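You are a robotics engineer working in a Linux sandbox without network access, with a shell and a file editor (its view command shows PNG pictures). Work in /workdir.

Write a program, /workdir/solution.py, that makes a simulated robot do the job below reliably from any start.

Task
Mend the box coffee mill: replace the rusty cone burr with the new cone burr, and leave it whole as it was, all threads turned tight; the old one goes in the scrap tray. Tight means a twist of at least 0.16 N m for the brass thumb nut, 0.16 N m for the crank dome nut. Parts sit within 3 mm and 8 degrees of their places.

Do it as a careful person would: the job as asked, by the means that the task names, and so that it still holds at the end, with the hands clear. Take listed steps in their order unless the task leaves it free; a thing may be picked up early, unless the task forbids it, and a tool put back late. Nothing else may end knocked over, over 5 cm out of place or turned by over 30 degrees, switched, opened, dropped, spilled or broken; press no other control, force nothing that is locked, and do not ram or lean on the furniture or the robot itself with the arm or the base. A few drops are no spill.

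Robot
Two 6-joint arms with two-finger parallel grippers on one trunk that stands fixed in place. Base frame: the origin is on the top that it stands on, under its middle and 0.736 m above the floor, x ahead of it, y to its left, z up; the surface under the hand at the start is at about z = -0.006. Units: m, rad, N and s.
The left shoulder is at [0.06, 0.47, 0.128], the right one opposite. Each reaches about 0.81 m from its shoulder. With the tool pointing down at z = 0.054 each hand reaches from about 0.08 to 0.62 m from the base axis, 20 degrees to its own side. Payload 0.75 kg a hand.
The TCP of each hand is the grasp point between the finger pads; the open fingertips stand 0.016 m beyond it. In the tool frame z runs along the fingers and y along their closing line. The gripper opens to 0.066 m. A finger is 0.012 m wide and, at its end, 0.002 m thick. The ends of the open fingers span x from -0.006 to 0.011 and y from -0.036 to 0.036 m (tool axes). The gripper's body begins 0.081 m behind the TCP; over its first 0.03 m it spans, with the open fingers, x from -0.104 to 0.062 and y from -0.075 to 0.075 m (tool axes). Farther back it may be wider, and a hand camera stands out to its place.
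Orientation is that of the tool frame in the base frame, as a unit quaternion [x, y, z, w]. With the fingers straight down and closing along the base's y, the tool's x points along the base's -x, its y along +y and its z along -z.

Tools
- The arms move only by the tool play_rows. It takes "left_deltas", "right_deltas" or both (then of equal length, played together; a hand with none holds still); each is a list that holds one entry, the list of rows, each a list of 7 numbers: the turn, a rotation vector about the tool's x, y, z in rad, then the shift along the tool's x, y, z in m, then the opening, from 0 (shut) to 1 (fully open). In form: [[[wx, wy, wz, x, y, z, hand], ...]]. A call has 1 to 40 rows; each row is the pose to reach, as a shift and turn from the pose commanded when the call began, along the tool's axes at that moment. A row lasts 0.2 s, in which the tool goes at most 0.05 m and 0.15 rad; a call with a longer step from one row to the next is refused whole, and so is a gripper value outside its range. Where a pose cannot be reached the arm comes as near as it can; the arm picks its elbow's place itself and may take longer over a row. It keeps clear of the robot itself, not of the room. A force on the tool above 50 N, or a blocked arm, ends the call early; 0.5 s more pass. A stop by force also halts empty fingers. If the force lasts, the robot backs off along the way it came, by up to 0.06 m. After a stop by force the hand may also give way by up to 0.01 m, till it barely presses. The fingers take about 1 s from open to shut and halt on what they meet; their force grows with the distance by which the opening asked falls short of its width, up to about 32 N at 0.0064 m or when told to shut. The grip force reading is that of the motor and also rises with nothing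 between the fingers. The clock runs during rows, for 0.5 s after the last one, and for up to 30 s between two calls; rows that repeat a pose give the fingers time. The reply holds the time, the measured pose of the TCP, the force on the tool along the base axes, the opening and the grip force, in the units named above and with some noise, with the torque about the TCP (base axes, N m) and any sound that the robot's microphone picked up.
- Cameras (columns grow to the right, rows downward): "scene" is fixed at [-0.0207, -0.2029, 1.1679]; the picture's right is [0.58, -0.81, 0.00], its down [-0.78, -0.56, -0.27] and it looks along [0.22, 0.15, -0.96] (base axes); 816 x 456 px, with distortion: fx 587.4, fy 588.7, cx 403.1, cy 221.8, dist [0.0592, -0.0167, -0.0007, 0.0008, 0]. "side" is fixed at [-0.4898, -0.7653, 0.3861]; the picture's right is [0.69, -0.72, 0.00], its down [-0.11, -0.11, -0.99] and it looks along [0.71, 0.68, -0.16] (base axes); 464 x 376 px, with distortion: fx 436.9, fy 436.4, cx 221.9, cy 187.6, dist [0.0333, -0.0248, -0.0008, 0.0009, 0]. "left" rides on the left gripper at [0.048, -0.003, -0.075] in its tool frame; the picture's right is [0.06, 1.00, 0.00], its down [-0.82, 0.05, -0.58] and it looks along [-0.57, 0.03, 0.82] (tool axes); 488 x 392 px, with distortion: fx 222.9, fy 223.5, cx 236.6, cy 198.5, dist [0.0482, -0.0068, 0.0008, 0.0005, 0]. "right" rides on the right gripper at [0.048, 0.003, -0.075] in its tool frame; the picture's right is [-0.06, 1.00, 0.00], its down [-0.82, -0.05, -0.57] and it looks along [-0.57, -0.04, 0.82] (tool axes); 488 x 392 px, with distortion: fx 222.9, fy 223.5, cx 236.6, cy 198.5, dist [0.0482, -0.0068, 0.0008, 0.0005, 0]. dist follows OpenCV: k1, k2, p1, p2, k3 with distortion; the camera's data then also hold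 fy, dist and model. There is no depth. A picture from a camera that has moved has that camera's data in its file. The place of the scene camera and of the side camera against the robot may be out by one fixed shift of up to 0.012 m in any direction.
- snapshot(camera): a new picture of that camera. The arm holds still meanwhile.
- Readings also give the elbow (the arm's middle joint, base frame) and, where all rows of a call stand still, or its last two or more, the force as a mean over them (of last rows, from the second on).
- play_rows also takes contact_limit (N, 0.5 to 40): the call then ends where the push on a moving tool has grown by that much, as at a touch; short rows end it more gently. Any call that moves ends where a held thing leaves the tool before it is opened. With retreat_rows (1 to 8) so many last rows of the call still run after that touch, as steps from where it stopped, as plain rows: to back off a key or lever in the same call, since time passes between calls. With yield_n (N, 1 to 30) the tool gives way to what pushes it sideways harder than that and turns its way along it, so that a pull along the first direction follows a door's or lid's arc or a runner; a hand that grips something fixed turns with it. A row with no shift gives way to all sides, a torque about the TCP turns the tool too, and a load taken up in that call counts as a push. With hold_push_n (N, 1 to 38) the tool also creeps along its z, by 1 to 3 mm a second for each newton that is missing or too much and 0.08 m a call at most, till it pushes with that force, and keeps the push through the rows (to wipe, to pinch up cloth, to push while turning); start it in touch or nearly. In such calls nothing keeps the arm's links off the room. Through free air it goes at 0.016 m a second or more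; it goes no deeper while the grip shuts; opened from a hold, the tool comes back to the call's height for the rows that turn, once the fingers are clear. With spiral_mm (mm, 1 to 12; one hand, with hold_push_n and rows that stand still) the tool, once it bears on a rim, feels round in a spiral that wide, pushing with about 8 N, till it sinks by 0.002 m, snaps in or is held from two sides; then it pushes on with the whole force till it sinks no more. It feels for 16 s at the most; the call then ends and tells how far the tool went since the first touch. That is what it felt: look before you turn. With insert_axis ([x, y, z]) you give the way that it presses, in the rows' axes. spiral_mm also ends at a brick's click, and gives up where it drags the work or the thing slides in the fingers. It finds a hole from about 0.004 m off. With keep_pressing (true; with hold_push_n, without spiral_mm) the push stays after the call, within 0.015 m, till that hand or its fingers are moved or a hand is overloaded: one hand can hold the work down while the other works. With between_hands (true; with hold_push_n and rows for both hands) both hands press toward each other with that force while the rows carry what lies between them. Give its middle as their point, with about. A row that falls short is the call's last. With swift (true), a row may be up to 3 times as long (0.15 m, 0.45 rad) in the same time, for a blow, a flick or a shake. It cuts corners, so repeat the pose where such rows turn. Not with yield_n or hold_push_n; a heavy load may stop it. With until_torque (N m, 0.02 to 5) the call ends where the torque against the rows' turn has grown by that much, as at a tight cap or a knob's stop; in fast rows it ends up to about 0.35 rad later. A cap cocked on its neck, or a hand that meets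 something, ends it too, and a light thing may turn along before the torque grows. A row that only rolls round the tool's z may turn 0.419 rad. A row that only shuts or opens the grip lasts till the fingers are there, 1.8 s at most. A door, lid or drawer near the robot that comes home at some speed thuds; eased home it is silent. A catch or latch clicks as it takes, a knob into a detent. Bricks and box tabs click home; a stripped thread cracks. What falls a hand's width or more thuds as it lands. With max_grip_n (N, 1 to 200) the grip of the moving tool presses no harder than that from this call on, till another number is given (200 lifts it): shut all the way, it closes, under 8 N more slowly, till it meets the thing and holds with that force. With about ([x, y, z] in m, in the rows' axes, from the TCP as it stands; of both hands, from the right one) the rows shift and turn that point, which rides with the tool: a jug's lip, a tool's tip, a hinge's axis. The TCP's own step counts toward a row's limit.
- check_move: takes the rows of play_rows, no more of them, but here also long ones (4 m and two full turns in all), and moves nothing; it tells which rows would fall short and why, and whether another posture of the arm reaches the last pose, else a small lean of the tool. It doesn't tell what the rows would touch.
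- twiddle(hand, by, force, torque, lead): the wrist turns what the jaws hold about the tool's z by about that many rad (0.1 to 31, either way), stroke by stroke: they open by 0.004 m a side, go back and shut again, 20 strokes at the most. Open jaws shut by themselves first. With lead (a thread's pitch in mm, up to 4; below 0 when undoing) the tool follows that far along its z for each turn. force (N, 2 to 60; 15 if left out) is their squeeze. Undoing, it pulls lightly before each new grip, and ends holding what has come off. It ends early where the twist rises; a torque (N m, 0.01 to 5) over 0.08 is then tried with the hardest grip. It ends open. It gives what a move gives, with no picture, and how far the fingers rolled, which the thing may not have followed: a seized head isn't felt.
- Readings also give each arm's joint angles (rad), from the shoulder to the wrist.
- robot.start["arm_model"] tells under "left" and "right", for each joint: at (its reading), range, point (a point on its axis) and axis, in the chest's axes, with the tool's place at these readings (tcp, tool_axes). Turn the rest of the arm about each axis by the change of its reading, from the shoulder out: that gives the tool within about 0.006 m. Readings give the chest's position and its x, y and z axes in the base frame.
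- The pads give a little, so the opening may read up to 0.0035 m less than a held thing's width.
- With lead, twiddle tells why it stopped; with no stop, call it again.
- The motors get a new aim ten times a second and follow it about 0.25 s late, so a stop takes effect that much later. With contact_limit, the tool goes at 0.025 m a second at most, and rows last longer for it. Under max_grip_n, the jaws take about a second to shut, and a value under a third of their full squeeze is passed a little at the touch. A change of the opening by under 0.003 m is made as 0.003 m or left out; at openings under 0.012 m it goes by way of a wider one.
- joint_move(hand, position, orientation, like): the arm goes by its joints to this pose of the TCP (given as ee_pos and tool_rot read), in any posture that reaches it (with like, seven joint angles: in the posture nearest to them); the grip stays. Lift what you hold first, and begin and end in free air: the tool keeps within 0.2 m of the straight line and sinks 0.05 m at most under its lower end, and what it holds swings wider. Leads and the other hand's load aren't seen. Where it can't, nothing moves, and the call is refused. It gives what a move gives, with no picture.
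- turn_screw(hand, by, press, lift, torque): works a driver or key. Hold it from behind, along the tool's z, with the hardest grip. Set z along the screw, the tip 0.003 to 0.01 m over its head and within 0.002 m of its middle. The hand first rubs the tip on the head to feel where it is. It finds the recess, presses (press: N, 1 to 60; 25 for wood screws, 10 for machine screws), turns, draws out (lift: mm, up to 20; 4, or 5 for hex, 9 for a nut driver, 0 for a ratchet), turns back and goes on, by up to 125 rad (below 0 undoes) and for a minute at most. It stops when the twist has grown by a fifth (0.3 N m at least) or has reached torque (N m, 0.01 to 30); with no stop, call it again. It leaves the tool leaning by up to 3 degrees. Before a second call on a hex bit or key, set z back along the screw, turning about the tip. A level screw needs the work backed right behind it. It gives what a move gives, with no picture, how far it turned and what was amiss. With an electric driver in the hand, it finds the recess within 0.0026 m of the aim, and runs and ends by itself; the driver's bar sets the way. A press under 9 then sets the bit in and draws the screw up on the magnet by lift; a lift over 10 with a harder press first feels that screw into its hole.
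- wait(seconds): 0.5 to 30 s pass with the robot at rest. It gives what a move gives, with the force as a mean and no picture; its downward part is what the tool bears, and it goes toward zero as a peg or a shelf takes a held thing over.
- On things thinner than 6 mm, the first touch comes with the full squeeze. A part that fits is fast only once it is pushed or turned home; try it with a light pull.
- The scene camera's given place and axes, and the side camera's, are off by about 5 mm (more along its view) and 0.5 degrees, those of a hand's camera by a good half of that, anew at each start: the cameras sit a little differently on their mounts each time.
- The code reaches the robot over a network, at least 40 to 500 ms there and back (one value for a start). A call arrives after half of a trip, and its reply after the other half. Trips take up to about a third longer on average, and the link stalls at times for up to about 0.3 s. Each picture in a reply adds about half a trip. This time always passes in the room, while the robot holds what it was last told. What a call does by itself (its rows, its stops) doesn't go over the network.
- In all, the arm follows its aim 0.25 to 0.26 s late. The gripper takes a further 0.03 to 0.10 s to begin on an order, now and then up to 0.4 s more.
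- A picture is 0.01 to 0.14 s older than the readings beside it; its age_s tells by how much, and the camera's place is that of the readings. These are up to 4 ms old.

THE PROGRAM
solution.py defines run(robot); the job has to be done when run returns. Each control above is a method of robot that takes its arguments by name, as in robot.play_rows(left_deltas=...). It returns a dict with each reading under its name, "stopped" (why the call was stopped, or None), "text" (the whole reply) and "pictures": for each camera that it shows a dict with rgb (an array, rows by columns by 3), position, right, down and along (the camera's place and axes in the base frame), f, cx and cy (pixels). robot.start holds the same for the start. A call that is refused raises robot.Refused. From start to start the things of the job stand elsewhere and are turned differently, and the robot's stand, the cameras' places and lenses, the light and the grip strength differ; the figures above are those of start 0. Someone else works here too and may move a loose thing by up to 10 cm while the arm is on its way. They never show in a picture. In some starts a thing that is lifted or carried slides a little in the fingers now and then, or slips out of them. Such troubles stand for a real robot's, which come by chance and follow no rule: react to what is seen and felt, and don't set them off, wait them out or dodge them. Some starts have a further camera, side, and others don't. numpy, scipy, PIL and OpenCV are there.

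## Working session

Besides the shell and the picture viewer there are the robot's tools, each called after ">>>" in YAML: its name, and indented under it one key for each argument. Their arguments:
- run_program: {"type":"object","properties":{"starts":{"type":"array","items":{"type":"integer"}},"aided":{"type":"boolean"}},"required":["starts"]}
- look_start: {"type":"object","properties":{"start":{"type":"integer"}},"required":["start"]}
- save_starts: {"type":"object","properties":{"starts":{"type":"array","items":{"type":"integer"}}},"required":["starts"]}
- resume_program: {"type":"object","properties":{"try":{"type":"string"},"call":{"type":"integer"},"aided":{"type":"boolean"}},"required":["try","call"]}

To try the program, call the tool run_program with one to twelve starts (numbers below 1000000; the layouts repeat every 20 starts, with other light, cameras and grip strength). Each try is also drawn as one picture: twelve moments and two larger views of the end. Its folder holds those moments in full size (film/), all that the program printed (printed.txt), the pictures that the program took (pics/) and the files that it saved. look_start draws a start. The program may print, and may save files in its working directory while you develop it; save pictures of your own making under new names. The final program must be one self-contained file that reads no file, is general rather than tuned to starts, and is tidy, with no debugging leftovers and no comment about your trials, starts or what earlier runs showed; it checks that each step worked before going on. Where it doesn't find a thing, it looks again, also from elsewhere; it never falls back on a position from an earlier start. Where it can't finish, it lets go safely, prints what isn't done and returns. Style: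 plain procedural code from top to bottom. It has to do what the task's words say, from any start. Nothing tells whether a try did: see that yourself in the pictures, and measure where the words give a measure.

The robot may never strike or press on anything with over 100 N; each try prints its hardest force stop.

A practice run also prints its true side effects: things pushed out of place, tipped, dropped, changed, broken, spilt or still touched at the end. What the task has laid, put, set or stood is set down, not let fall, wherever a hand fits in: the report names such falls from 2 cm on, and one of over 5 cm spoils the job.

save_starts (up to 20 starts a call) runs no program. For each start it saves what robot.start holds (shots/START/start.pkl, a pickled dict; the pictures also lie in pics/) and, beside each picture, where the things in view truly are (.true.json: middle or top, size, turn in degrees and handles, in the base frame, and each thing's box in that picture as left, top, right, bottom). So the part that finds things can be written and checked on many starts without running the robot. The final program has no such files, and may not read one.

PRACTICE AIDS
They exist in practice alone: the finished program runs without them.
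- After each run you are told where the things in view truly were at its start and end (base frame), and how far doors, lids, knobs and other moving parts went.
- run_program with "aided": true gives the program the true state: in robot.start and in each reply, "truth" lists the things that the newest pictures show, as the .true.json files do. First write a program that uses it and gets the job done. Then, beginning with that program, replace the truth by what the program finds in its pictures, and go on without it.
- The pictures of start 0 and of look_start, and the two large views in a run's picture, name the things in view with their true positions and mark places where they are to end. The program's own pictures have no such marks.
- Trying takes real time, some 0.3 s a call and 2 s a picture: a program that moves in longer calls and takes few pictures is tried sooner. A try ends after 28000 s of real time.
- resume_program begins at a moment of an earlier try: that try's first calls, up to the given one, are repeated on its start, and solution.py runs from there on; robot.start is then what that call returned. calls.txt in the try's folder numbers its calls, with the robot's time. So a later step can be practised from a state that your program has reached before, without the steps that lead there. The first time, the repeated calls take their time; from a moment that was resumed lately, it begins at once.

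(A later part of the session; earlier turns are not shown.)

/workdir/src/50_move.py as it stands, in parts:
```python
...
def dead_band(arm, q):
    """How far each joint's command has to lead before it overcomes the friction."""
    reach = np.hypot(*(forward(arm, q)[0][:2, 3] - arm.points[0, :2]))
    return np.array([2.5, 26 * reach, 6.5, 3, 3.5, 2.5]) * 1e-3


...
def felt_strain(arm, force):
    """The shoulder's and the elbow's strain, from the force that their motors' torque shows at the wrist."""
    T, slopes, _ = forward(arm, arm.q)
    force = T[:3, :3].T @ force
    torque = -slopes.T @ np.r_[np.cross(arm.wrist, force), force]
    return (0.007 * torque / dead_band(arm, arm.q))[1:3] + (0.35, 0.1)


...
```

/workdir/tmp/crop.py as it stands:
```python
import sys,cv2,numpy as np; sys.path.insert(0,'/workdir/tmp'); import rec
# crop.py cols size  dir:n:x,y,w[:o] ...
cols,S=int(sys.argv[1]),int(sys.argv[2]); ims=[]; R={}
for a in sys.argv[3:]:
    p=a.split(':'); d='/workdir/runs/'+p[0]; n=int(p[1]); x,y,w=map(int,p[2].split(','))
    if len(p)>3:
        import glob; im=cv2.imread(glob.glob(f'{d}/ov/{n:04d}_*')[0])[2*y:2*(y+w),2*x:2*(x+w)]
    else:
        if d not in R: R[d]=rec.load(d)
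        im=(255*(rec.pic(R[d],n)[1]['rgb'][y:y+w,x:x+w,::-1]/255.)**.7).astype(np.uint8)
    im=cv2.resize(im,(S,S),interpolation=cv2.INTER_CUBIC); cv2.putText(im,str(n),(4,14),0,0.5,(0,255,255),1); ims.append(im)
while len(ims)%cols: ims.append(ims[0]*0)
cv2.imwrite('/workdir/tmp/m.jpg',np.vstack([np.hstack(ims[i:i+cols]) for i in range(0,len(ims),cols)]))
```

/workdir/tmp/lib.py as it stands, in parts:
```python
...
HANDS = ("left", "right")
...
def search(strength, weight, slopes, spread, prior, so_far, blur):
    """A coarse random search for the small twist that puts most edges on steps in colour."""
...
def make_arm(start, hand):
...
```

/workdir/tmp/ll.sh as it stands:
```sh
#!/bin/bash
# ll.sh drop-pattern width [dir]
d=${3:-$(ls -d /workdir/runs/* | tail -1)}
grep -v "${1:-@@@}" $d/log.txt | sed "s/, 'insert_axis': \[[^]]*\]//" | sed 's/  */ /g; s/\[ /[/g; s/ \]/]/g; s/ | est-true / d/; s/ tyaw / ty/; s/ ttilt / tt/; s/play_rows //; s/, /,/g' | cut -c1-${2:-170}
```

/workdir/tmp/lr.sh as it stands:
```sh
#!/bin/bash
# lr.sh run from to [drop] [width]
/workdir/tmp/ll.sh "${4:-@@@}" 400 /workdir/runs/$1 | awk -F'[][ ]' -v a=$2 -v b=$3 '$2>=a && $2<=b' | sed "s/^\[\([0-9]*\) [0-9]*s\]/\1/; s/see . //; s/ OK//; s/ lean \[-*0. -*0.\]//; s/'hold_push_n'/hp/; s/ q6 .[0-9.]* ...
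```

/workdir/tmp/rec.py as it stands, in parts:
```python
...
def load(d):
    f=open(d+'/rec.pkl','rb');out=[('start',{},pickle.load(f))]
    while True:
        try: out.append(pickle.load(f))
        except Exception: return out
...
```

View /workdir/tmp/m.jpg

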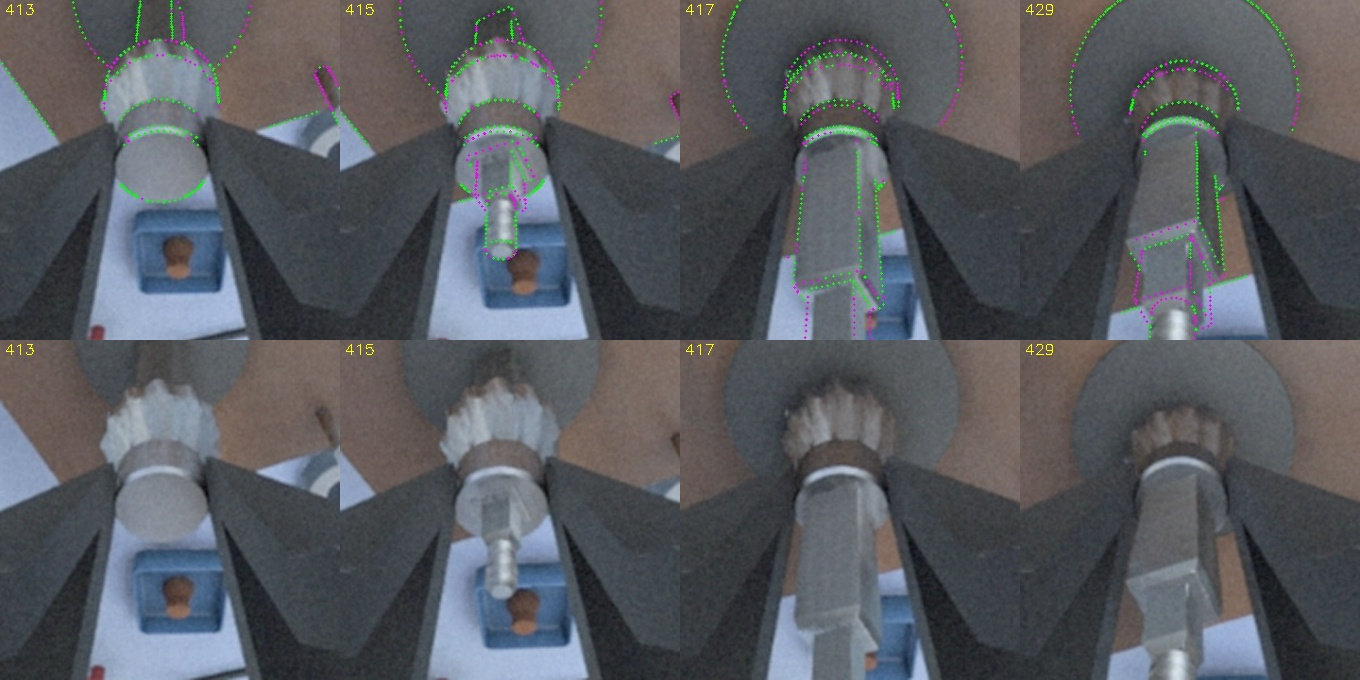

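```bash
cd /workdir && grep -h "twists\|>> screw_on\|>> do_up\|>> feel_for" runs/028_start{1,5,7}/log.txt | awk '/screw_on near/{p=1} /^\[[0-9][0-9] /{p=0} p' | sed 's/  */ /g' | grep -v "screw_on" | cut -c1-100; grep -h "see . mill OK" runs/028_start7/log.txt | awk '{for(i=1;i<=NF;i++) if($i=="tyaw") y=$(i+1); if(y!=l){printf "%s:%s ", substr($1,2), y}; l=y}'
```

```text
[846 1780s] >> feel_for_pin left near thumb nut 0.010255477619110682 0.2617993877991496
[848 1799s] >> do_up_nut left near thumb nut
[889 1961s] twists [ 0. 27. 26.9]
[911 2005s] >> feel_for_pin right far thumb nut 0.010253474454845292 -1.8325957145940452
[913 2012s] >> do_up_nut right far thumb nut
[961 2168s] twists [ 0. 11.9 10.9 16.8 14.8 12.9 15.8 18.9 7. 11.9]
[978 2190s] twists [ 0. 11. 14. 15. 16.1 16. 21. 18. 18.1 21. ]
[997 2215s] twists [ 0. 21. 20. 19.1 21. 23. 23.1 21.1 26. 24. ]
[1019 2259s] >> feel_for_pin left crank 0.003 -4.684811181762122e-16
[1040 2322s] >> feel_for_pin right dome nut 0.00868850059882195 0.523598775598299
[1042 2341s] >> do_up_nut right dome nut
[1098 2524s] twists [ 0. 48.3 54. ]
[568 951s] >> feel_for_pin left near thumb nut 0.009164998668537337 0.2617993877991496
[570 962s] >> do_up_nut left near thumb nut
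[610 1072s] twists [ 0. 15.1 17. 19. 24. 27. ]
[634 1104s] >> feel_for_pin right far thumb nut 0.009165894398341867 1.8325957145940455
[636 1114s] >> do_up_nut right far thumb nut
[673 1199s] twists [0. 3.9 5. 6.2 5.9 3.8 3.9 5.9 9. 8. ]
[691 1224s] twists [0. 1.9 4.3 3.1 4.2 2.8 9.1 7.1 4.9 5.9]
[708 1240s] twists [ 0. 5. 6. 7. 6. 10. 10. 10. 8. 8.]
[727 1258s] twists [ 0. 14. 15. 16. 21. 19. 20. 17.9 19.9 22. ]
[740 1270s] twists [ 0. 20.8 22.8 27.8]
[771 1308s] >> feel_for_pin left crank 0.003 -1.5047506331658592e-16
[801 1358s] >> feel_for_pin left dome nut 0.007737075623766163 -0.26179938779915046
[803 1376s] >> do_up_nut left dome nut
[838 1474s] twists [ 0. 16.9 21.9 30.1]
[562 1130s] >> feel_for_pin left near thumb nut 0.009182779438926664 1.5707963267948961
[564 1139s] >> do_up_nut left near thumb nut
[598 1257s] twists [ 0. 31.7 33.8]
[618 1288s] >> feel_for_pin right far thumb nut 0.00918189442265499 4.395038696823841e-16
[620 1294s] >> do_up_nut right far thumb nut
[659 1411s] twists [ 0. 12.9 14.9 18.2 16.3 16.3 20.4 20.4 19.5 23.3]
[672 1426s] twists [ 0. 19.1 23.1 20. 27.1 28.1]
[691 1475s] >> feel_for_pin left crank 0.003 6.167385297173472e-16
[713 1536s] >> feel_for_pin right dome nut 0.0077501579112988234 -0.2617993877991492
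[715 1554s] >> do_up_nut right dome nut
[783 1748s] twists [ 0. -38.1 -34.1 -27.1 -22.9 -19.1 -6.1 -12. -33.1 -41. ]
[827 1878s] >> feel_for_pin left dome nut 0.007749912354853384 1.5707963267948968
[829 1897s] >> do_up_nut left dome nut
[871 2024s] twists [ 0. 25. 29.]
8:-104.0 69:-105.0 162:-106.0 273:-105.0 387:-109.0 389:-111.0 464:-114.0 468:-115.0 564:-116.0 580:-115.0 584:-116.0 586:-115.0 593:-118.0 647:-117.0 722:-118.0 730:-119.0 735:-120.0 740:-121.0 745:-122.0 749:-144.0 761:-172.0 789:-165.0 792:-164.0 829:-165.0 836:-166.0 
```

```bash
cd /workdir && tmp/lr.sh 028_start7 740 762 "@@" 175 | sed "s/{'until_torque': 0.08}//; s/the torque against the turn//"; tmp/lr.sh 028_start1 1086 1099 "see . mill" 175| sed "s/{'until_torque': 0.08}//"; tmp/lr.sh 028_start1 1019 1033 "  \. [^!]*$\|see . mill" 200
```

```text
740 mill 0.83 chi 0.6 [255. 8.4 -6.8] yaw -30.5 s 0.956 d[6. 2.4 -2.7] ty-121.0 tt0
740 dome nut 0.75 chi 0.9 rel 88.5d [0. 0. 2.3] tilt 0.0 d[6. 2.4 -2.4] ty-150.0 tt0
741 . r 30 [0. 0. 0. 0. 0. 0.]  p [254.1 5.1 185.5] F [5.5,12.1,5.8] Tz 0.04 w 0.0359 
742 mill 0.84 chi 1.3 [254.3 8. -6.8] yaw -31.2 s 0.956 d[6.3 3. -2.7] ty-121.0 tt0
742 dome nut 0.75 chi 1.2 rel 88.5d [0. 0. 1.6] tilt 0.0 d[6.2 2.8 -2.1] ty-37.0 tt0
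743 . r 1 [-0.3 -0.1 0.2 -0.2 1.2 -1.5] p [252.2 5.6 185.1] F [-2.2,-5.2,-4.2] Tz 0.0 w 0.0359 
744 . r 30 [0. 0. 0. 0. 0. 0.]  p [252.5 5.8 187.5] F [3.3,8.9,2.9] Tz 0.02 w 0.0359 
745 mill 0.86 chi 1.9 [253.5 8. -6.8] yaw -32.4 s 0.956 d[5.5 3. -2.7] ty-122.0 tt0
745 dome nut 0.76 chi 0.8 rel 88.5d [0. 0. 1.1] tilt 0.0 d[5.4 2.9 -1.7] ty73.0 tt0
746 . r 1 [-0.9 1.1 1.5 -0.2 0.3 9.1] p [252.3 5.6 187.1] F [0.1,1.3,2.0] Tz -0.04 w 0.0359 
747 . r 1 [-0.3 0.2 0.5 -0. 0.4 1.9] p [252.2 5.2 185.3] F [-2.1,-5.5,-0.6] Tz 0.08 w 0.0359 
748 . r 31 [0.6 -0.7 -0.1 0.5 -0.1 -6.8]  p [250.9 4.5 189.6] F [0.2,0.6,2.5] Tz 0.0 w 0.0363 
749 mill JUMP(0.03) 0.48 chi 3.3 [0. -0. -21.2 -5.7 14.3 0.2] [256.2 22.9 -6.8] yaw -53.6 s 0.956 d[6.2 2.9 -2.7] ty-144.0 tt0
749 dome nut 0.77 chi 0.6 rel 88.5d [0. 0. 0.9] tilt 0.0 d[6.6 2.6 -2.] ty-66.0 tt0
750 . r 3 [0.9 0. 20.8 -15.1 -6.1 3.5] p [254.5 20.1 185.7] F [-6.0,-16.6,-6.5] Tz 0.03 w 0.0363 
751 . r 31 [-0. -0.6 -0. 1.2 -0.6 -5.3]  p [245.4 22.1 189.1] F [0.4,2.1,3.1] Tz -0.04 w 0.0 !{ row 16: the held thing left the tool; the commanded pose 
752 . r 3 [-0.9 -0.6 0. -0. -0.2 -8.3] p [245.3 22. 192.9] F [2.0,6.5,1.7] Tz 0.03 w 0.0359 
753 mill NO 0.02 chi 0.8 [256.6 22.6 -6.9] yaw -53.6 s 0.956 d[3.6 -16.4 -2.8] ty-172.0 tt0
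753 TROUBLE the mill is not where it was expected ['attempt','screw_on','do_up_nut','spin_nut','look']
753 >> recover dome nut
753 >> clear_hands
754 . r 27 [1.7 1.9 14.5 125.3 -448.1 -124.9] p [235.5 -444.9 322.5] F [5.1,1.0,4.8] Tz -0.03 w 0.0359 
755 >> find_again mill
756 . l 23 [0.5 0.1 60.4 -17.1 -400.4 62.3] p [240.1 35.4 263.] F [-4.8,10.8,-6.2] Tz -0.03 w 0.0655 
757 mill NO JUMP(0.04) 0.25 chi 4.0 [0. 0. -28.7 -19.1 15.5 0.2] [256.6 22.6 -6.8] yaw -53.6 s 0.956 d[3.6 -16.4 -2.8] ty-172.0 tt0
757 >> find mill
758 . l 23 [-0.5 -0.3 -60.7 357.6 181.6 -64.7] p [236.6 437.6 321.5] F [3.8,-0.8,4.7] Tz 0.04 w 0.0655 
759 sighting mill 0.44 [257.9 38.1 -6.8] yaw -82.2
760 . l 23 [0.1 0.7 0.4 82.8 -403.9 63.6] p [141.5 36.5 262.3] F [-1.2,9.9,-4.9] Tz -0.01 w 0.0655 
761 mill 0.73 chi 0.6 [258. 39.1 -6.8] yaw 97.6 s 0.956 d[5. 0.1 -2.8] ty-172.0 tt0
761 mill 0.63 chi 0.8 [258. 38.3 -6.9] yaw 97.8 s 0.956 d[5. -0.7 -2.8] ty-172.0 tt0
761 >> find_again dome nut
762 . l 9 [-0.1 0.6 20.1 -56.5 23.1 -44.2] p [199.2 55.8 305.9] F [-2.3,6.4,-4.3] Tz 0.03 w 0.0655 
1086 . r 31 [-0.2 0.5 0. -0.4 -2.2 3.7]  p [251.1 -42.3 210.4] F [4.2,8.3,4.4] Tz 0.05 w 0.0365 
1087 dome nut JUMP(0.19) 0.34 chi 3.0 [-2.5 -1.2 -0. 4.3 -3.2 8.] rel 89.3d [3.3 2. 9.2] tilt 2.8 d[3.7 -6.8 6.2] ty-144.0 tt0
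1088 . r 5 [-0.2 0.5 -32.7 -1.3 -4.6 3.9] p [253.6 -43.6 210.7] F [-4.8,-10.1,-4.7] Tz -0.04 w 0.0365 
1089 . r 1 [-0.5 -0.2 0.1 -2.1 0.5 4.2] p [254.1 -41.4 209.9] F [0.0,-2.4,2.2] Tz -0.02 w 0.0365 
1090 . r 1 [0.2 0. -0. 1.5 2.9 -6.7] p [253.6 -42.5 209.9] F [2.2,4.4,1.3] Tz -0.02 w 0.0365 
1091 . r 30 [0. 0. 0. 0. 0. 0.]  p [257.1 -45.7 209.5] F [-1.1,-0.9,-0.1] Tz -0.34 w 0.0194 !{ row 3: the torque grew by the amount asked; the commanded 
1092 . r 2 [0. 0. 0. 0. 0. 0.] p [257.1 -44.5 209.4] F [2.2,4.8,3.0] Tz -0.01 w 0.0362 
1093 dome nut JUMP(0.30) 0.42 chi 4.7 [-14.6 8.9 -0. 1.6 4.7 -12.2] rel 88.1d [-0.2 4.2 -3.7] tilt 18.8 d[-1.8 8.6 -7.1] ty-150.0 tt0
1093 >> wring_nut right dome nut 1
1094 . r 1 [0.4 -0.1 0.5 -13.2 -1.6 1.2] p [251. -34.7 210.9] F [-5.4,-11.9,-4.8] Tz 0.02 w 0.0362 
1095 . r 1 [-0.1 0.5 0.4 1.9 -1.7 4.3] p [252.4 -34.6 207.7] F [-3.5,-8.1,-2.3] Tz 0.02 w 0.0362 
1096 . r 3 [0.5 -0.5 -0.2 0. 1.5 -5.9] p [251.1 -35.5 208.8] F [-5.9,-9.5,-1.7] Tz 0.03 w 0.0252 
1097 . r 1 [0. 0. 3.4 0. 0. 0.] p [251. -35.1 208.7] F [2.4,2.6,5.3] Tz 0.48 w 0.0252 
1098 . r 1 [0. 0. 3.4 0. 0. 0.] p [251. -35.1 208.8] F [-5.3,-12.8,-2.8] Tz 0.54 w 0.0252 
1098 twists [0. 48.3 54.]
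1099 . r 2 [0. 0. 0. 0. 0. 0.] p [252.1 -34.5 208.9] F [-1.4,-1.8,-0.5] Tz 0.01 w 0.0362 
1019 crank 0.42 chi 0.3 rel -0.2d [0.4 -0.5 28.2] tilt 2.3 d[2.6 0.5 -2.] ty156.0 tt3
1019 >> feel_for_pin left crank 0.003 -4.684811181762122e-16
1020 . l 2 [0. 0. 0. 0. 0. 0.] {'spiral_mm': 3,hp: 4} p [245.4 -31.8 194.] F [6.6,-16.9,11.1] Tz -0.01 w 0.022 !{'the left tool went since the first touch': [0.0027,-0.002,0.0001]}
1021 crank 0.38 chi 0.8 rel 0.2d [1.8 -0.8 0.] tilt 3.4 d[1.6 1.7 -3.] ty155.0 tt4
1021 >> let_go left crank mill
1024 crank 0.54 chi 2.1 rel -0.4d [0.8 -0.2 -0.1] tilt 4.4 d[2.5 1.7 -2.6] ty155.0 tt6
1024 >> screw_on dome nut
1027 plan dome nut mill right cost 6.9 other 26.0 heading 120 lean 0 (array([1.8,-0. ,2.4,-0. ,0.8,-0.3]),np.float64(0.0))
1029 dome nut 0.40 chi 0.9 [14.6 -216.2 -3.5] yaw 59.8 d[1.6 0.8 -0.9] ty167.0 tt0
1031 dome nut 0.51 chi 0.5 [14.5 -216.7 -3.4] yaw 59.8 d[1.5 0.3 -0.7] ty167.0 tt0
```

```bash
cd /workdir/tmp && cat > sp.py <<'E'
import sys,pickle,glob; from lib import *; import rec
np.set_printoptions(suppress=True,linewidth=200,precision=2)
X=[]
for d in sorted(glob.glob('/workdir/runs/%s_start*'%sys.argv[1])):
    R=rec.load(d); last=R[0][2]; arms={h:make_arm(R[0][2],h) for h in HANDS}; prevspin=False
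    for n,(k,a,r) in enumerate(R):
        if k!='play_rows': continue
        h='left' if 'left_deltas' in a else 'right'; rows=np.array(a[h+'_deltas'][0]); arm=arms[h]
        spin=len(rows) in(30,31) and len(set(rows[:,6].round(2)))>1
        if spin:
            def fs(r):
                arm.q=np.array(r[h+'_joint angles'])[arm.used]; return felt_strain(arm,r[h+'_ft_force'])
            dp=(np.array(r[h+'_ee_pos'])-last[h+'_ee_pos'])*1e3
            X.append([len(rows)==31,prevspin,bool(r['stopped']),'until_torque' in a,dp[2],np.hypot(*dp[:2]),-rows[0,5]*1e3,*fs(last),*fs(r),dead_band(arm,arm.q)[1]**2/26e-6])
        last=r; prevspin=spin
X=np.array(X,float); np.save('sp.npy',X)
ok=X[:,2]==0
for nm,m in (('eased',X[:,0]==1),('plain after nudge',(X[:,0]==0)&(X[:,1]==0)),('plain after spin',(X[:,0]==0)&(X[:,1]==1))):
    Y=X[m&ok]; print(nm,len(Y),'dz',Y[:,4].mean().round(2),Y[:,4].std().round(2),np.percentile(Y[:,4],[2,98]),'dxy',Y[:,5].mean().round(2),'felt before',Y[:,7:9].mean(0),Y[:,7:9].std(0),'after',Y[:,9:11].mean(0),Y[:,9:11].std(0))
Y=X[ok]; A=np.c_[Y[:,6],Y[:,7]*Y[:,11],Y[:,8],np.ones(len(Y)),Y[:,3]]; c=np.linalg.lstsq(A,Y[:,4],rcond=None)[0]; print(c,(Y[:,4]-A@c).std(),Y[:,11].mean())
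E
python3 sp.py 028
```

```text
eased 68 dz 0.03 1.04 [-2.   1.9] dxy 0.86 felt before [0.79 0.27] [0.74 0.7 ] after [0.17 0.06] [0.29 0.63]
plain after nudge 105 dz 0.21 0.84 [-1.59  1.9 ] dxy 1.23 felt before [ 0.09 -0.13] [0.31 0.6 ] after [ 0.08 -0.07] [0.27 0.6 ]
plain after spin 117 dz 0.25 0.44 [-0.67  1.1 ] dxy 0.62 felt before [0.15 0.05] [0.29 0.59] after [0.18 0.07] [0.3 0.6]
[ 0.05 -0.08 -0.11  0.37 -0.4 ] 0.7363951384588665 5.354882238632673
```

```bash
cd /workdir && for s in 1 5 7; do grep -h "until_torque\|see . .* nut OK.* rel\|>> do_up\|twists" runs/028_start$s/log.txt | python3 -c "
import sys,re
o='';p=0
for l in sys.stdin:
    if 'do_up' in l: o+='\n'+l.split()[5]+' '; p=1
    elif not p: continue
    elif 'twists' in l: o+='W '
    elif 'until_t' in l:
        m=re.search(r'row (\d+)',l); o+=('e' if ' 31 [' in l else 'p')+(f'!{m[1]}({re.search(r\"Tz (.....)\",l)[1].split()[0]})' if m else '')
    else: o+=re.search(r'rel \S+ \[(.*?)\]',l)[1].split()[2]+' '
print(o)
" 2>&1; done
```

```text
near 7.2 e6.7 p6.4 p5.4 p4.7 p4.2 p3.5 p2.9 p2.1 p1.5 p0.6 p-0.2 p!14(-0.2)-0.8 W -0.8 40.8 15.1 15.2 7.8 
far 6.9 e!3(-0.05)6.9 e6.4 p6. p5.3 p4.5 p4.1 p3.4 p2.7 p2. p1.5 p0.6 p!4(-0.07)0.3 W 0.4 e!3(-0.09)-0.1 W -0.1 p!3(-0.14)-0.4 W -0.5 35.4 11.5 7.9 
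dome 8.3 e7.7 p7.3 p6.5 p6. e5. p4.2 p3.6 p2.9 p2. e!3(-0.07)2. p1.5 e0.9 e9.2 p!3(-0.34)-3.7 W -4.1 

near 4.9 e4.1 e3.3 p3.1 p2.3 p1.6 p1.2 p0.6 p-0.1 p!4(-0.1)-0.1 W -0.6 32.7 16.7 16.9 17.2 5.9 
far 4.6 e4.1 p3.2 p2. p1.1 p0.6 p0.7 e!4(-0.03)0.3 W 0.6 e!23(-0.05)0. W -0.1 e!4(-0.12)-0. W -0.1 p!4(-0.13)-0.2 W -0.3 p!3(-0.16)-0.4 W -0.5 39.6 10.4 10.4 10.3 10.4 10.4 4.9 
dome 5.7 p5.3 p4.7 p4.1 p3.6 p2.8 p2.5 e2. p!24(-0.12)1.2 W 0.9 

near 5.1 e5. p4.6 p4.2 p3.4 p2.6 e2.1 p1.6 p0.7 p0.1 p!4(-0.24)-0.3 W -0.2 38.7 12.6 12.7 5.4 
far 4.7 e4.2 p3.7 p3.3 p2.8 p3. p2.7 e2.1 p1.3 p!13(-0.12)1. W 0.4 e!3(-0.16)0.5 W 0.3 32.3 10.8 5.4 
dome 5.9 e5.4 p5. p4.4 p3.6 p3. p2.3 p1.6 p1.1 e0.9 e!16(-0.04)1. 0.6 0.7 0.5 W 0.5 0.8 1.2 1.7 2.3 3.1 3.8 4.5 4.9 5.5 5.6 5.8 5.7 16.1 35.2 13.8 13. 5.4 
dome 5.5 p5.4 e!16(-0.04)5.1 e!13(-0.03)5.1 p4.7 p4.1 p3.5 p2.9 p2.2 p1.6 p!24(-0.23)1.1 W 1. 
```

```bash
cd /workdir && tmp/lr.sh 028_start5 758 785 "  \. [^!]*$\|see . mill" 190;  tmp/lr.sh 028_start7 680 697 "  \. [^!]*$\|see . mill" 190; cat > tmp/sh.py <<'E'
import sys,re,glob,collections,numpy as np
S=collections.defaultdict(list); J=collections.Counter()
for f in [f for a in sys.argv[1:] for f in glob.glob(f'/workdir/runs/{a}_start*/log.txt')]:
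    step=sub=''
    for l in open(f):
        m=re.search(r'>> (\w+) ?(.*)',l)
        if m:
            if m[1] in('survey','put_aside','scrap','fit_part','screw_on'): step=('off ' if m[1] in('put_aside','scrap') else 'on ')+m[2].replace('near ','').replace('far ',''); sub='reach'
            elif m[1] in('recover',): step=None
            elif m[1] in('take_hold','lift_off','set_down','slide_on'): sub='held'
            elif m[1] in('let_go','undo_nut','do_up_nut'): sub=m[1]
        m=re.search(r'see [lr] (.*?) (OK|NO) (JUMP\S*)? ([\d.]+) chi',l)
        if m and step: k=(step,sub,m[1].replace('near ','').replace('far ','')); S[k].append(float(m[4])); J[k]+=bool(m[3])
for k,v in S.items():
    if min(v)<0.42: print(*k,len(v),'jumps',J[k],np.percentile(v,[0,10,50]).round(2))
E
python3 tmp/sh.py 028; python3 tmp/crop.py 4 330 028_start1:1083:160,100,160:o 028_start1:1087:160,100,160:o 028_start1:1087:160,100,160 028_start1:1029:190,90,100:o
```

```text
758 crank 0.41 chi 1.1 rel -0.1d [4.6 -0.1 47.7] tilt 0.2 d[4.4 -0.7 3.3] ty-169.0 tt2
760 crank 0.50 chi 0.8 rel 0.1d [-1.2 -1.3 23.] tilt 0.6 d[5.1 -0. 3.9] ty-169.0 tt2
762 crank 0.48 chi 0.8 rel 0.3d [-1.4 -0.6 22.9] tilt 0.6 d[5. -0.8 3.7] ty-169.0 tt2
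764 crank 0.51 chi 0.5 rel -0.2d [-1.6 -0.6 22.9] tilt 0.6 d[4.8 -0.3 3.8] ty-169.0 tt2
766 crank 0.47 chi 0.4 rel -0.2d [-2.7 -0.9 22.9] tilt 0.4 d[4.7 -0.4 4.5] ty-169.0 tt3
768 crank 0.48 chi 0.5 rel 0.0d [-1.1 -0.5 22.9] tilt 0.5 d[4.7 -0.4 4.2] ty-169.0 tt4
770 crank 0.47 chi 0.4 rel 0.0d [-1.7 -0.6 22.9] tilt 0.3 d[4.8 -0.5 4.3] ty-169.0 tt4
771 >> feel_for_pin left crank 0.003 -1.5047506331658592e-16
772 . l 2 [0. 0. 0. 0. 0. 0.] {'spiral_mm': 3,hp: 4} p [194.3 29. 178.9] F [-0.7,-12.7,14.5] Tz 0.04 w 0.0198 !{'the left tool went since the first touch': [0.0,0.0007,-0.0001]}
773 crank 0.44 chi 0.7 rel -1.7d [-2.2 0.2 2.5] tilt 2.0 d[4.3 0.6 3.5] ty-171.0 tt4
773 >> let_go left crank mill
774 . l 2 [0. 0. 0. 0. 0. 0.] p [194.1 29.2 178.9] F [-1.4,2.5,-2.4] Tz 0.0 w 0.0338 !{'left hand out of reach,approached as far as the arm can': "row 1 (row 1: the arm can't take that pose 
776 crank 0.49 chi 1.9 rel -0.5d [-1.2 0.2 1.6] tilt 1.4 d[6.3 0.8 6.2] ty-169.0 tt6
776 >> screw_on dome nut
778 plan dome nut mill left cost 7.3 other inf heading -45 lean 0 (array([0.8,0. ,2.3,0. ,0.8,0.]),np.float64(0.0))
780 dome nut 0.41 chi 2.2 [260.2 257.1 -1.] yaw 29.9 d[5.2 0.1 -0.2] ty176.0 tt0
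782 dome nut 0.35 chi 1.4 [261.1 256.6 -0.3] yaw 29.9 d[6.1 -0.4 0.6] ty176.0 tt0
680 crank 0.51 chi 0.5 [368.3 401.7 -4.] yaw 149.6 d[1.8 4.7 0.7] ty149.0 tt0
683 crank 0.43 chi 1.3 [368.9 401.4 -4.4] yaw 149.6 d[2.3 4.4 0.3] ty149.0 tt0
683 >> take_hold left crank
685 crank 0.45 chi 0.4 [368.4 401.4 -4.1] yaw 149.4 lean [-0. -0.2] d[1.9 4.5 -0.4] ty149.0 tt0
685 >> slide_on left crank
689 crank 0.43 chi 0.7 rel 0.2d [0.7 -1.8 43.5] tilt 0.2 d[6.6 0.7 -2.3] ty153.0 tt0
691 crank 0.43 chi 0.5 rel -0.2d [0.2 -0.2 24.3] tilt 0.2 d[6.2 0.9 -2.5] ty153.0 tt0
691 >> feel_for_pin left crank 0.003 6.167385297173472e-16
692 . l 3 [0.4 -0.4 -0.1 1. 0.7 4.5] {'spiral_mm': 3,hp: 4} p [244.3 11.1 172.9] F [9.2,-16.5,7.8] Tz 0.08 w 0.0199 !{'the left tool went since the first touch': [-0.0023,0.0012,0.0002]}
693 crank 0.36 chi 1.8 rel -0.1d [-0.3 0.2 0.5] tilt 1.0 d[6.5 1.3 -3.] ty153.0 tt1
693 >> let_go left crank mill
696 crank 0.55 chi 2.1 rel 0.1d [0.2 0.1 -0.1] tilt 4.7 d[6.9 0.9 -2.5] ty153.0 tt6
696 >> screw_on dome nut
on  reach new burr 9 jumps 1 [0.19 0.3  0.49]
off dome nut let_go dome nut 6 jumps 0 [0.3  0.38 0.47]
off crank reach crank 18 jumps 0 [0.35 0.38 0.5 ]
off crank held crank 30 jumps 2 [0.33 0.38 0.48]
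off thumb nut reach mill 36 jumps 0 [0.37 0.45 0.51]
off thumb nut undo_nut mill 133 jumps 0 [0.32 0.47 0.67]
off thumb nut held mill 22 jumps 0 [0.41 0.46 0.49]
off hopper reach mill 18 jumps 0 [0.39 0.4  0.44]
off hopper held hopper 43 jumps 5 [0.25 0.41 0.48]
off hopper held mill 31 jumps 0 [0.36 0.4  0.45]
off hopper let_go hopper 6 jumps 0 [0.35 0.43 0.55]
off ring burr reach mill 18 jumps 0 [0.41 0.46 0.5 ]
off ring burr held ring burr 44 jumps 4 [0.41 0.46 0.5 ]
off ring burr let_go ring burr 6 jumps 0 [0.39 0.42 0.47]
off rusty burr held rusty burr 44 jumps 0 [0.31 0.38 0.44]
off rusty burr held tray 6 jumps 2 [0.34 0.35 0.44]
on new burr reach new burr 38 jumps 1 [0.15 0.44 0.5 ]
on new burr held new burr 250 jumps 4 [0.33 0.44 0.55]
on ring burr reach ring burr 18 jumps 0 [0.38 0.38 0.43]
on ring burr held ring burr 42 jumps 3 [0.36 0.42 0.5 ]
on hopper reach hopper 23 jumps 0 [0.05 0.48 0.55]
on thumb nut reach thumb nut 18 jumps 0 [0.31 0.62 0.72]
on crank held crank 19 jumps 0 [0.36 0.4  0.44]
on dome nut reach dome nut 12 jumps 0 [0.35 0.4  0.55]
on dome nut do_up_nut mill 49 jumps 4 [0.02 0.71 0.81]
on dome nut do_up_nut dome nut 48 jumps 2 [0.34 0.49 0.63]Traceback (most recent call last):
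  File "/workdir/tmp/crop.py", line 7, in <module>
    import glob; im=cv2.imread(glob.glob(f'{d}/ov/{n:04d}_*')[0])[2*y:2*(y+w),2*x:2*(x+w)]
                               ~~~~~~~~~~~~~~~~~~~~~~~~~~~~~~^^^
IndexError: list index out of range
```

View /workdir/tmp/m.jpg

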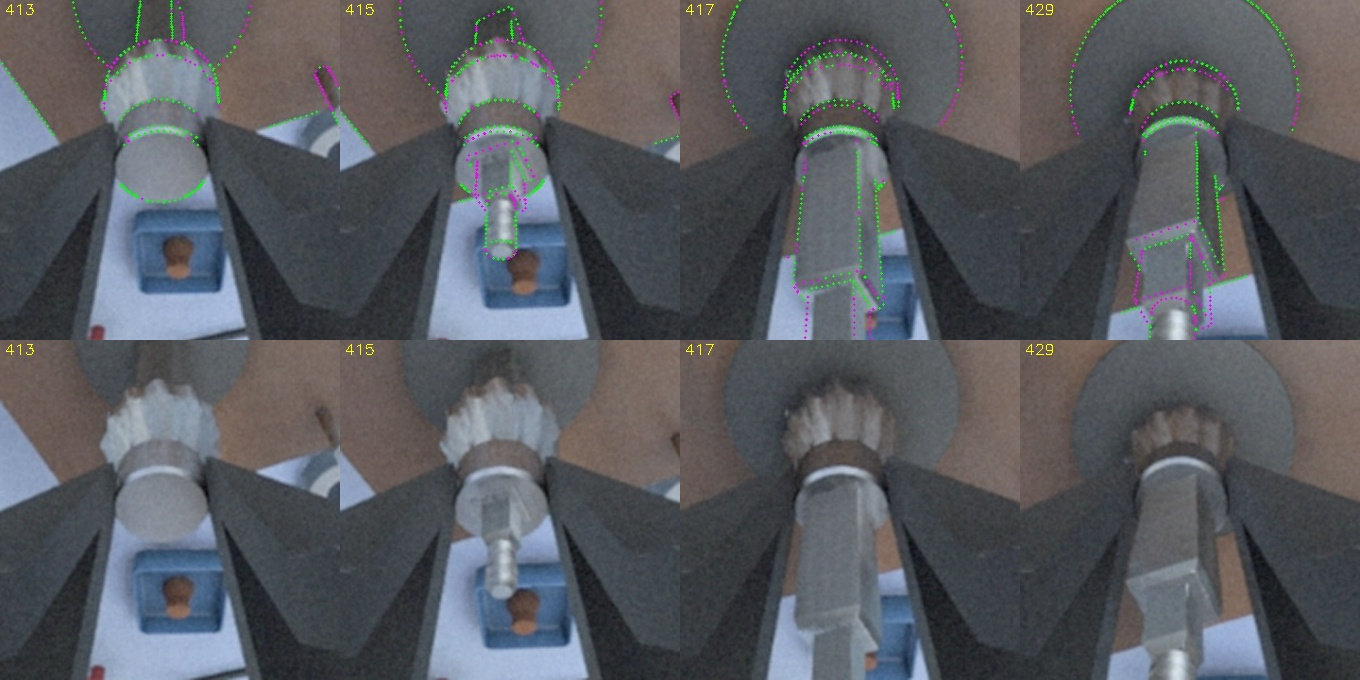

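```bash
cd /workdir && python3 tmp/crop.py 4 340 028_start5:758:90,0,300:o 028_start5:770:90,0,300:o 028_start5:776:90,0,300:o 028_start7:683:90,0,300:o 028_start1:1087:160,100,160:o 028_start1:1087:160,100,160 028_start5:782:190,70,100:o 028_start5:782:190,70,100 && echo ok
```

```text
ok
```

View /workdir/tmp/m.jpg

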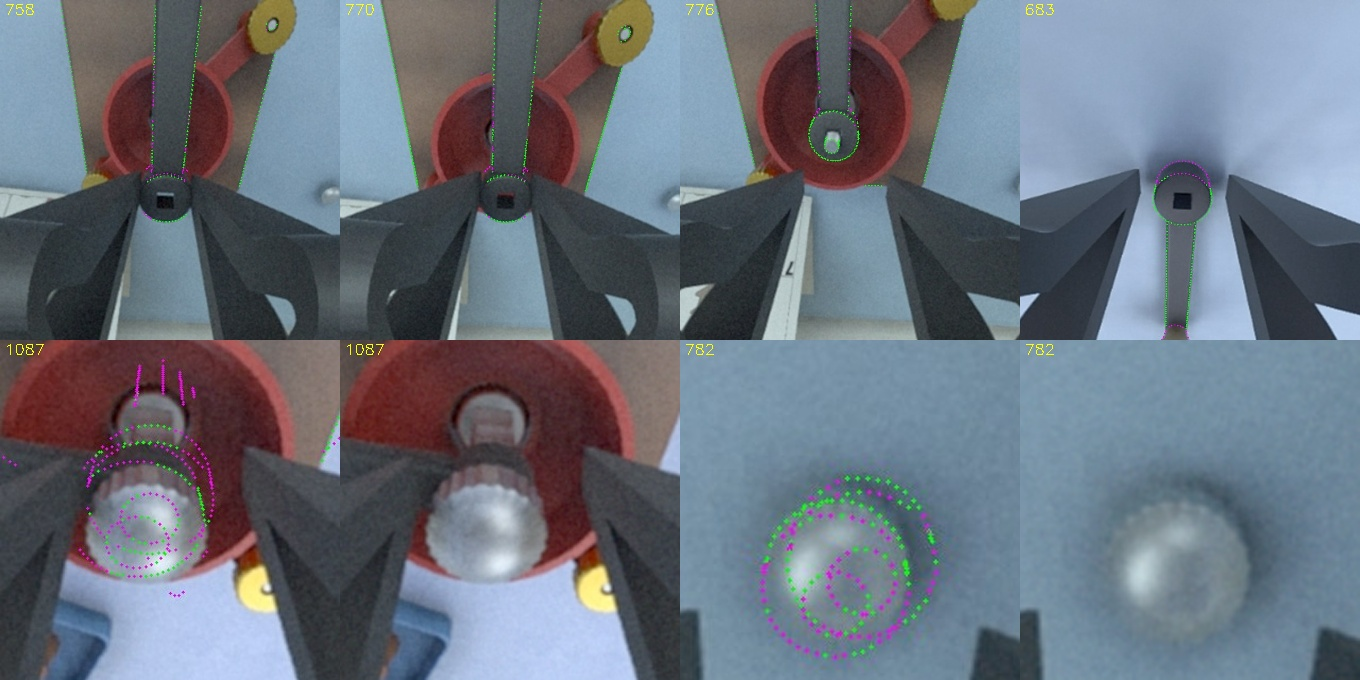

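```bash
cd /workdir && wc -l src/*.py && cat src/00_head.py src/10_pose.py src/20_model.py
```

```text
   27 src/00_head.py
   69 src/10_pose.py
   96 src/20_model.py
  232 src/30_fit.py
  258 src/40_state.py
  156 src/50_move.py
  110 src/60_find.py
  136 src/70_plan.py
  355 src/80_work.py
  140 src/90_run.py
 1579 total
"""Replace the rusty cone burr of a box coffee mill.

The mill is taken apart from the top down, its parts are stood on free spots of
the table, the burrs are swapped, and the mill is built up again.

The arms' readings are a few millimetres and degrees out, so all aiming is done
by sight: the outlines of simple solid models are fitted to the pictures, and
one Kalman filter keeps the poses of the parts, the size of the mill and the
errors of the arms and cameras.
"""
from types import SimpleNamespace

import cv2
import numpy as np
from scipy.spatial.transform import Rotation

MM = 0.001
DEG = np.pi / 180
HANDS = ("left", "right")
FULL_OPENING = 0.066
TIP = 0.016  # the fingertips stand this far beyond the TCP


class Trouble(Exception):
    """A step did not work out."""


# ---------------------------------------------------------------- poses

def pose(place=(0, 0, 0), turn=(0, 0, 0)):
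    T = np.eye(4)
    T[:3, :3] = cv2.Rodrigues(np.array(turn, float))[0]
    T[:3, 3] = place
    return T


def upright(place, yaw=0.0):
    return pose(place, (0, 0, yaw))


def raised(T, height):
    return pose((0, 0, height)) @ T


def inv(T):
    out = np.eye(4)
    out[:3, :3] = T[:3, :3].T
    out[:3, 3] = -T[:3, :3].T @ T[:3, 3]
    return out


def twist(T):
    """A pose as six numbers: rotation vector, then shift."""
    return np.r_[Rotation.from_matrix(T[:3, :3]).as_rotvec(), T[:3, 3]]


def untwist(six):
    return pose(six[3:], six[:3])


def apply(T, points):
    return np.asarray(points) @ T[:3, :3].T + T[:3, 3]


def adjoint(T):
    """Carries a small twist from the frame T into the frame that T is given in."""
    R = T[:3, :3]
    return np.block([[R, np.zeros((3, 3))], [np.cross(T[:3, 3], R.T).T, R]])


def from_axes(axes, place):
    return pose(place, Rotation.from_matrix(np.array(axes).T).as_rotvec())


def wrap(angle):
    return (angle + np.pi) % (2 * np.pi) - np.pi


def yaw_of(T):
    return np.arctan2(T[1, 0], T[0, 0])


def tilt_of(T):
    return np.arccos(np.clip(T[2, 2], -1, 1))


def pointing_down(place, heading, ahead=0.0, aside=0.0):
    """A tool pose whose camera faces the heading; the fingers lean ahead and to the left."""
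    lean = pose(turn=(0, -ahead, 0)) @ pose(turn=(aside, 0, 0))
    return upright(place, heading) @ lean @ np.diag([-1.0, 1, -1, 1])


def heading_of(tool):
    return np.arctan2(-tool[0, 1], tool[1, 1])


# ---------------------------------------------------------------- shapes
# In millimetres, for a mill 150 mm wide; the true size is measured. A part's
# frame lies on its bore at its lowest point.

ROOM, WOOD, RED, BRASS, IRON, STEEL, BEECH, RUST, BLUE, MIRROR = range(10)

# Mean and spread of (red - green, green - blue, log brightness) for each stuff.
TONES = np.array([
    [[-.03, -.03, 5.9], [.06, .06, .6]],
    [[.10, .02, 5.2], [.06, .05, .6]],
    [[.36, -.01, 5.1], [.14, .05, .6]],
    [[.09, .25, 5.7], [.07, .10, .6]],
    [[.00, -.02, 4.9], [.04, .04, .6]],
    [[-.01, -.03, 5.7], [.06, .06, .7]],
    [[.09, .08, 6.0], [.05, .05, .5]],
    [[.17, .06, 5.1], [.08, .06, .6]],
    [[-.12, -.16, 5.3], [.06, .07, .6]],
    [[.03, .02, 5.5], [.15, .15, 1.]]])


def lathe(stuff, profile, at=(0, 0)):
    """An upright solid of revolution from (radius, height) pairs."""
    profile = np.array(profile, float)
    radius, heights = profile[:, 0].max(), profile[:, 1]
    return dict(stuff=stuff, profile=profile, frame=pose((*at, 0)),
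                low=np.array([-radius, -radius, heights.min() - 0.01]),
                high=np.array([radius, radius, heights.max() + 0.01]))


def block(stuff, low, high, rounding=0.0):
    return dict(stuff=stuff, frame=np.eye(4), rounding=rounding,
                low=np.array(low, float), high=np.array(high, float))


def tray_shape(x, y):
    """An open tray, from half its length and half its width."""
    walls = [((-x, -y), (3.4 - x, y)), ((x - 3.4, -y), (x, y)), ((-x, -y), (x, 3.4 - y)), ((-x, y - 3.4), (x, y))]
    return [block(BLUE, (1 - x, 1 - y, 0), (x - 1, y - 1, 3.5))] + [block(BLUE, (*a, 0), (*b, 27.5)) for a, b in walls]


STUD = 75 / 2 ** 0.5
CONE = [(0, 0), (15.4, 0), (15, 7), (11, 20), (11, 30), (10.4, 31), (0, 31)]
THUMB_NUT = [lathe(MIRROR, [(0, 0), (6.5, 0), (6.5, 4.7), (12.55, 4.7), (12.55, 13)]),
             lathe(BRASS, [(12.55, 13), (11.6, 14), (3.3, 14), (3.3, 0)])]
SHAPES = {
    "mill": [block(WOOD, (-75, -75, 78), (75, 75, 92), 5),
             block(WOOD, (-75, -75, 0), (75, 75, 14), 5),
             block(WOOD, (-62, -62, 10), (62, 62, 82), 1),
             lathe(IRON, [(33.2, 92), (33.2, 96), (0, 96)]),
             block(STEEL, (-6, -6, 96), (6, 6, 165)),
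             block(STEEL, (-4, -4, 165), (4, 4, 176)),
             lathe(STEEL, [(2.9, 176), (2.9, 188.2), (0, 188.2)]),
             lathe(STEEL, [(2.9, 92), (2.9, 133.7), (0, 133.7)], (STUD, -STUD)),
             lathe(STEEL, [(2.9, 92), (2.9, 133.7), (0, 133.7)], (-STUD, STUD))],
    "rusty burr": [lathe(RUST, CONE)],
    "new burr": [lathe(MIRROR, CONE)],
    "ring burr": [lathe(STEEL, [(17, 0), (26, 0), (25.6, 22), (11.8, 22), (17, 0.1)])],
    "hopper": [lathe(RED, [(16, 26), (24.2, 26), (24.2, 31.7), (20.8, 31.7), (33.8, 47.5), (39, 65.7),
                           (35.8, 65.7), (31, 47.5), (16.4, 31)]),
               block(RED, (22, -8, 26), (75, 8, 29.5)),
               block(RED, (-75, -8, 26), (-22, 8, 29.5)),
               lathe(RED, [(0, 0.4), (9.4, 0.4), (9.4, 30), (0, 30)], (75, 0)),
               lathe(RED, [(0, 0.4), (9.4, 0.4), (9.4, 30), (0, 30)], (-75, 0))],
    "near thumb nut": THUMB_NUT,
    "far thumb nut": THUMB_NUT,
    "crank": [lathe(IRON, [(0, 0), (11, 0), (11, 12), (0, 12)]),
              block(IRON, (8, -6, 0), (97, 6, 7.5)),
              lathe(BEECH, [(5.5, 7.5), (12.4, 27.7), (10, 35), (5, 39), (0, 39)], (90, 0))],
    "dome nut": [lathe(MIRROR, [(0, 0), (8.3, 0), (8.3, 3.5), (12.65, 3.5), (12.65, 12), (5.5, 18.5), (0, 18.5)])],
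    "tray": tray_shape(56, 45),
}

# Where each part belongs, in the mill's frame (the drawer faces its -x).
SEATS = {
    "rusty burr": upright((0, 0, 0.096)),
    "new burr": upright((0, 0, 0.096)),
    "ring burr": upright((0, 0, 0.096)),
    "hopper": upright((0, 0, 0.092), -45 * DEG),
    "near thumb nut": upright((-STUD * MM, STUD * MM, 0.122)),
    "far thumb nut": upright((STUD * MM, -STUD * MM, 0.122)),
    "crank": upright((0, 0, 0.166), np.pi),
    "dome nut": upright((0, 0, 0.178)),
}

# A finger's outline as its camera sees it (tool axes; y from the pad), from
# the outer knuckle over the tip to the root of the pad.
FINGER = np.array([(24, 70, -42), (23, 27, -40), (19, 25, -37), (8.42, 1.38, 16), (8.2, 0.1, 16),
                   (-1.3, -0.1, 16), (-21.63, 5.59, -40), (-32.5, 8.6, -70)]) * MM

# Balls that cover the fingers, the rail, the cameras and the wrist: centre in
# tool axes, radius, and the side whose finger carries the ball.
HAND_BALLS = np.array([(3, 2, 10, 5, 1), (3, -2, 10, 5, -1), (1, 7, -14, 10, 1), (1, -7, -14, 10, -1),
                       (0, 15, -42, 20, 1), (0, -15, -42, 20, -1), (0, 48, -100, 34, 0), (0, -48, -100, 34, 0),
                       (-76, 0, -108, 34, 0), (45, 0, -90, 22, 0), (0, 0, -150, 42, 0)]) * (MM, MM, MM, MM, 1)
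```

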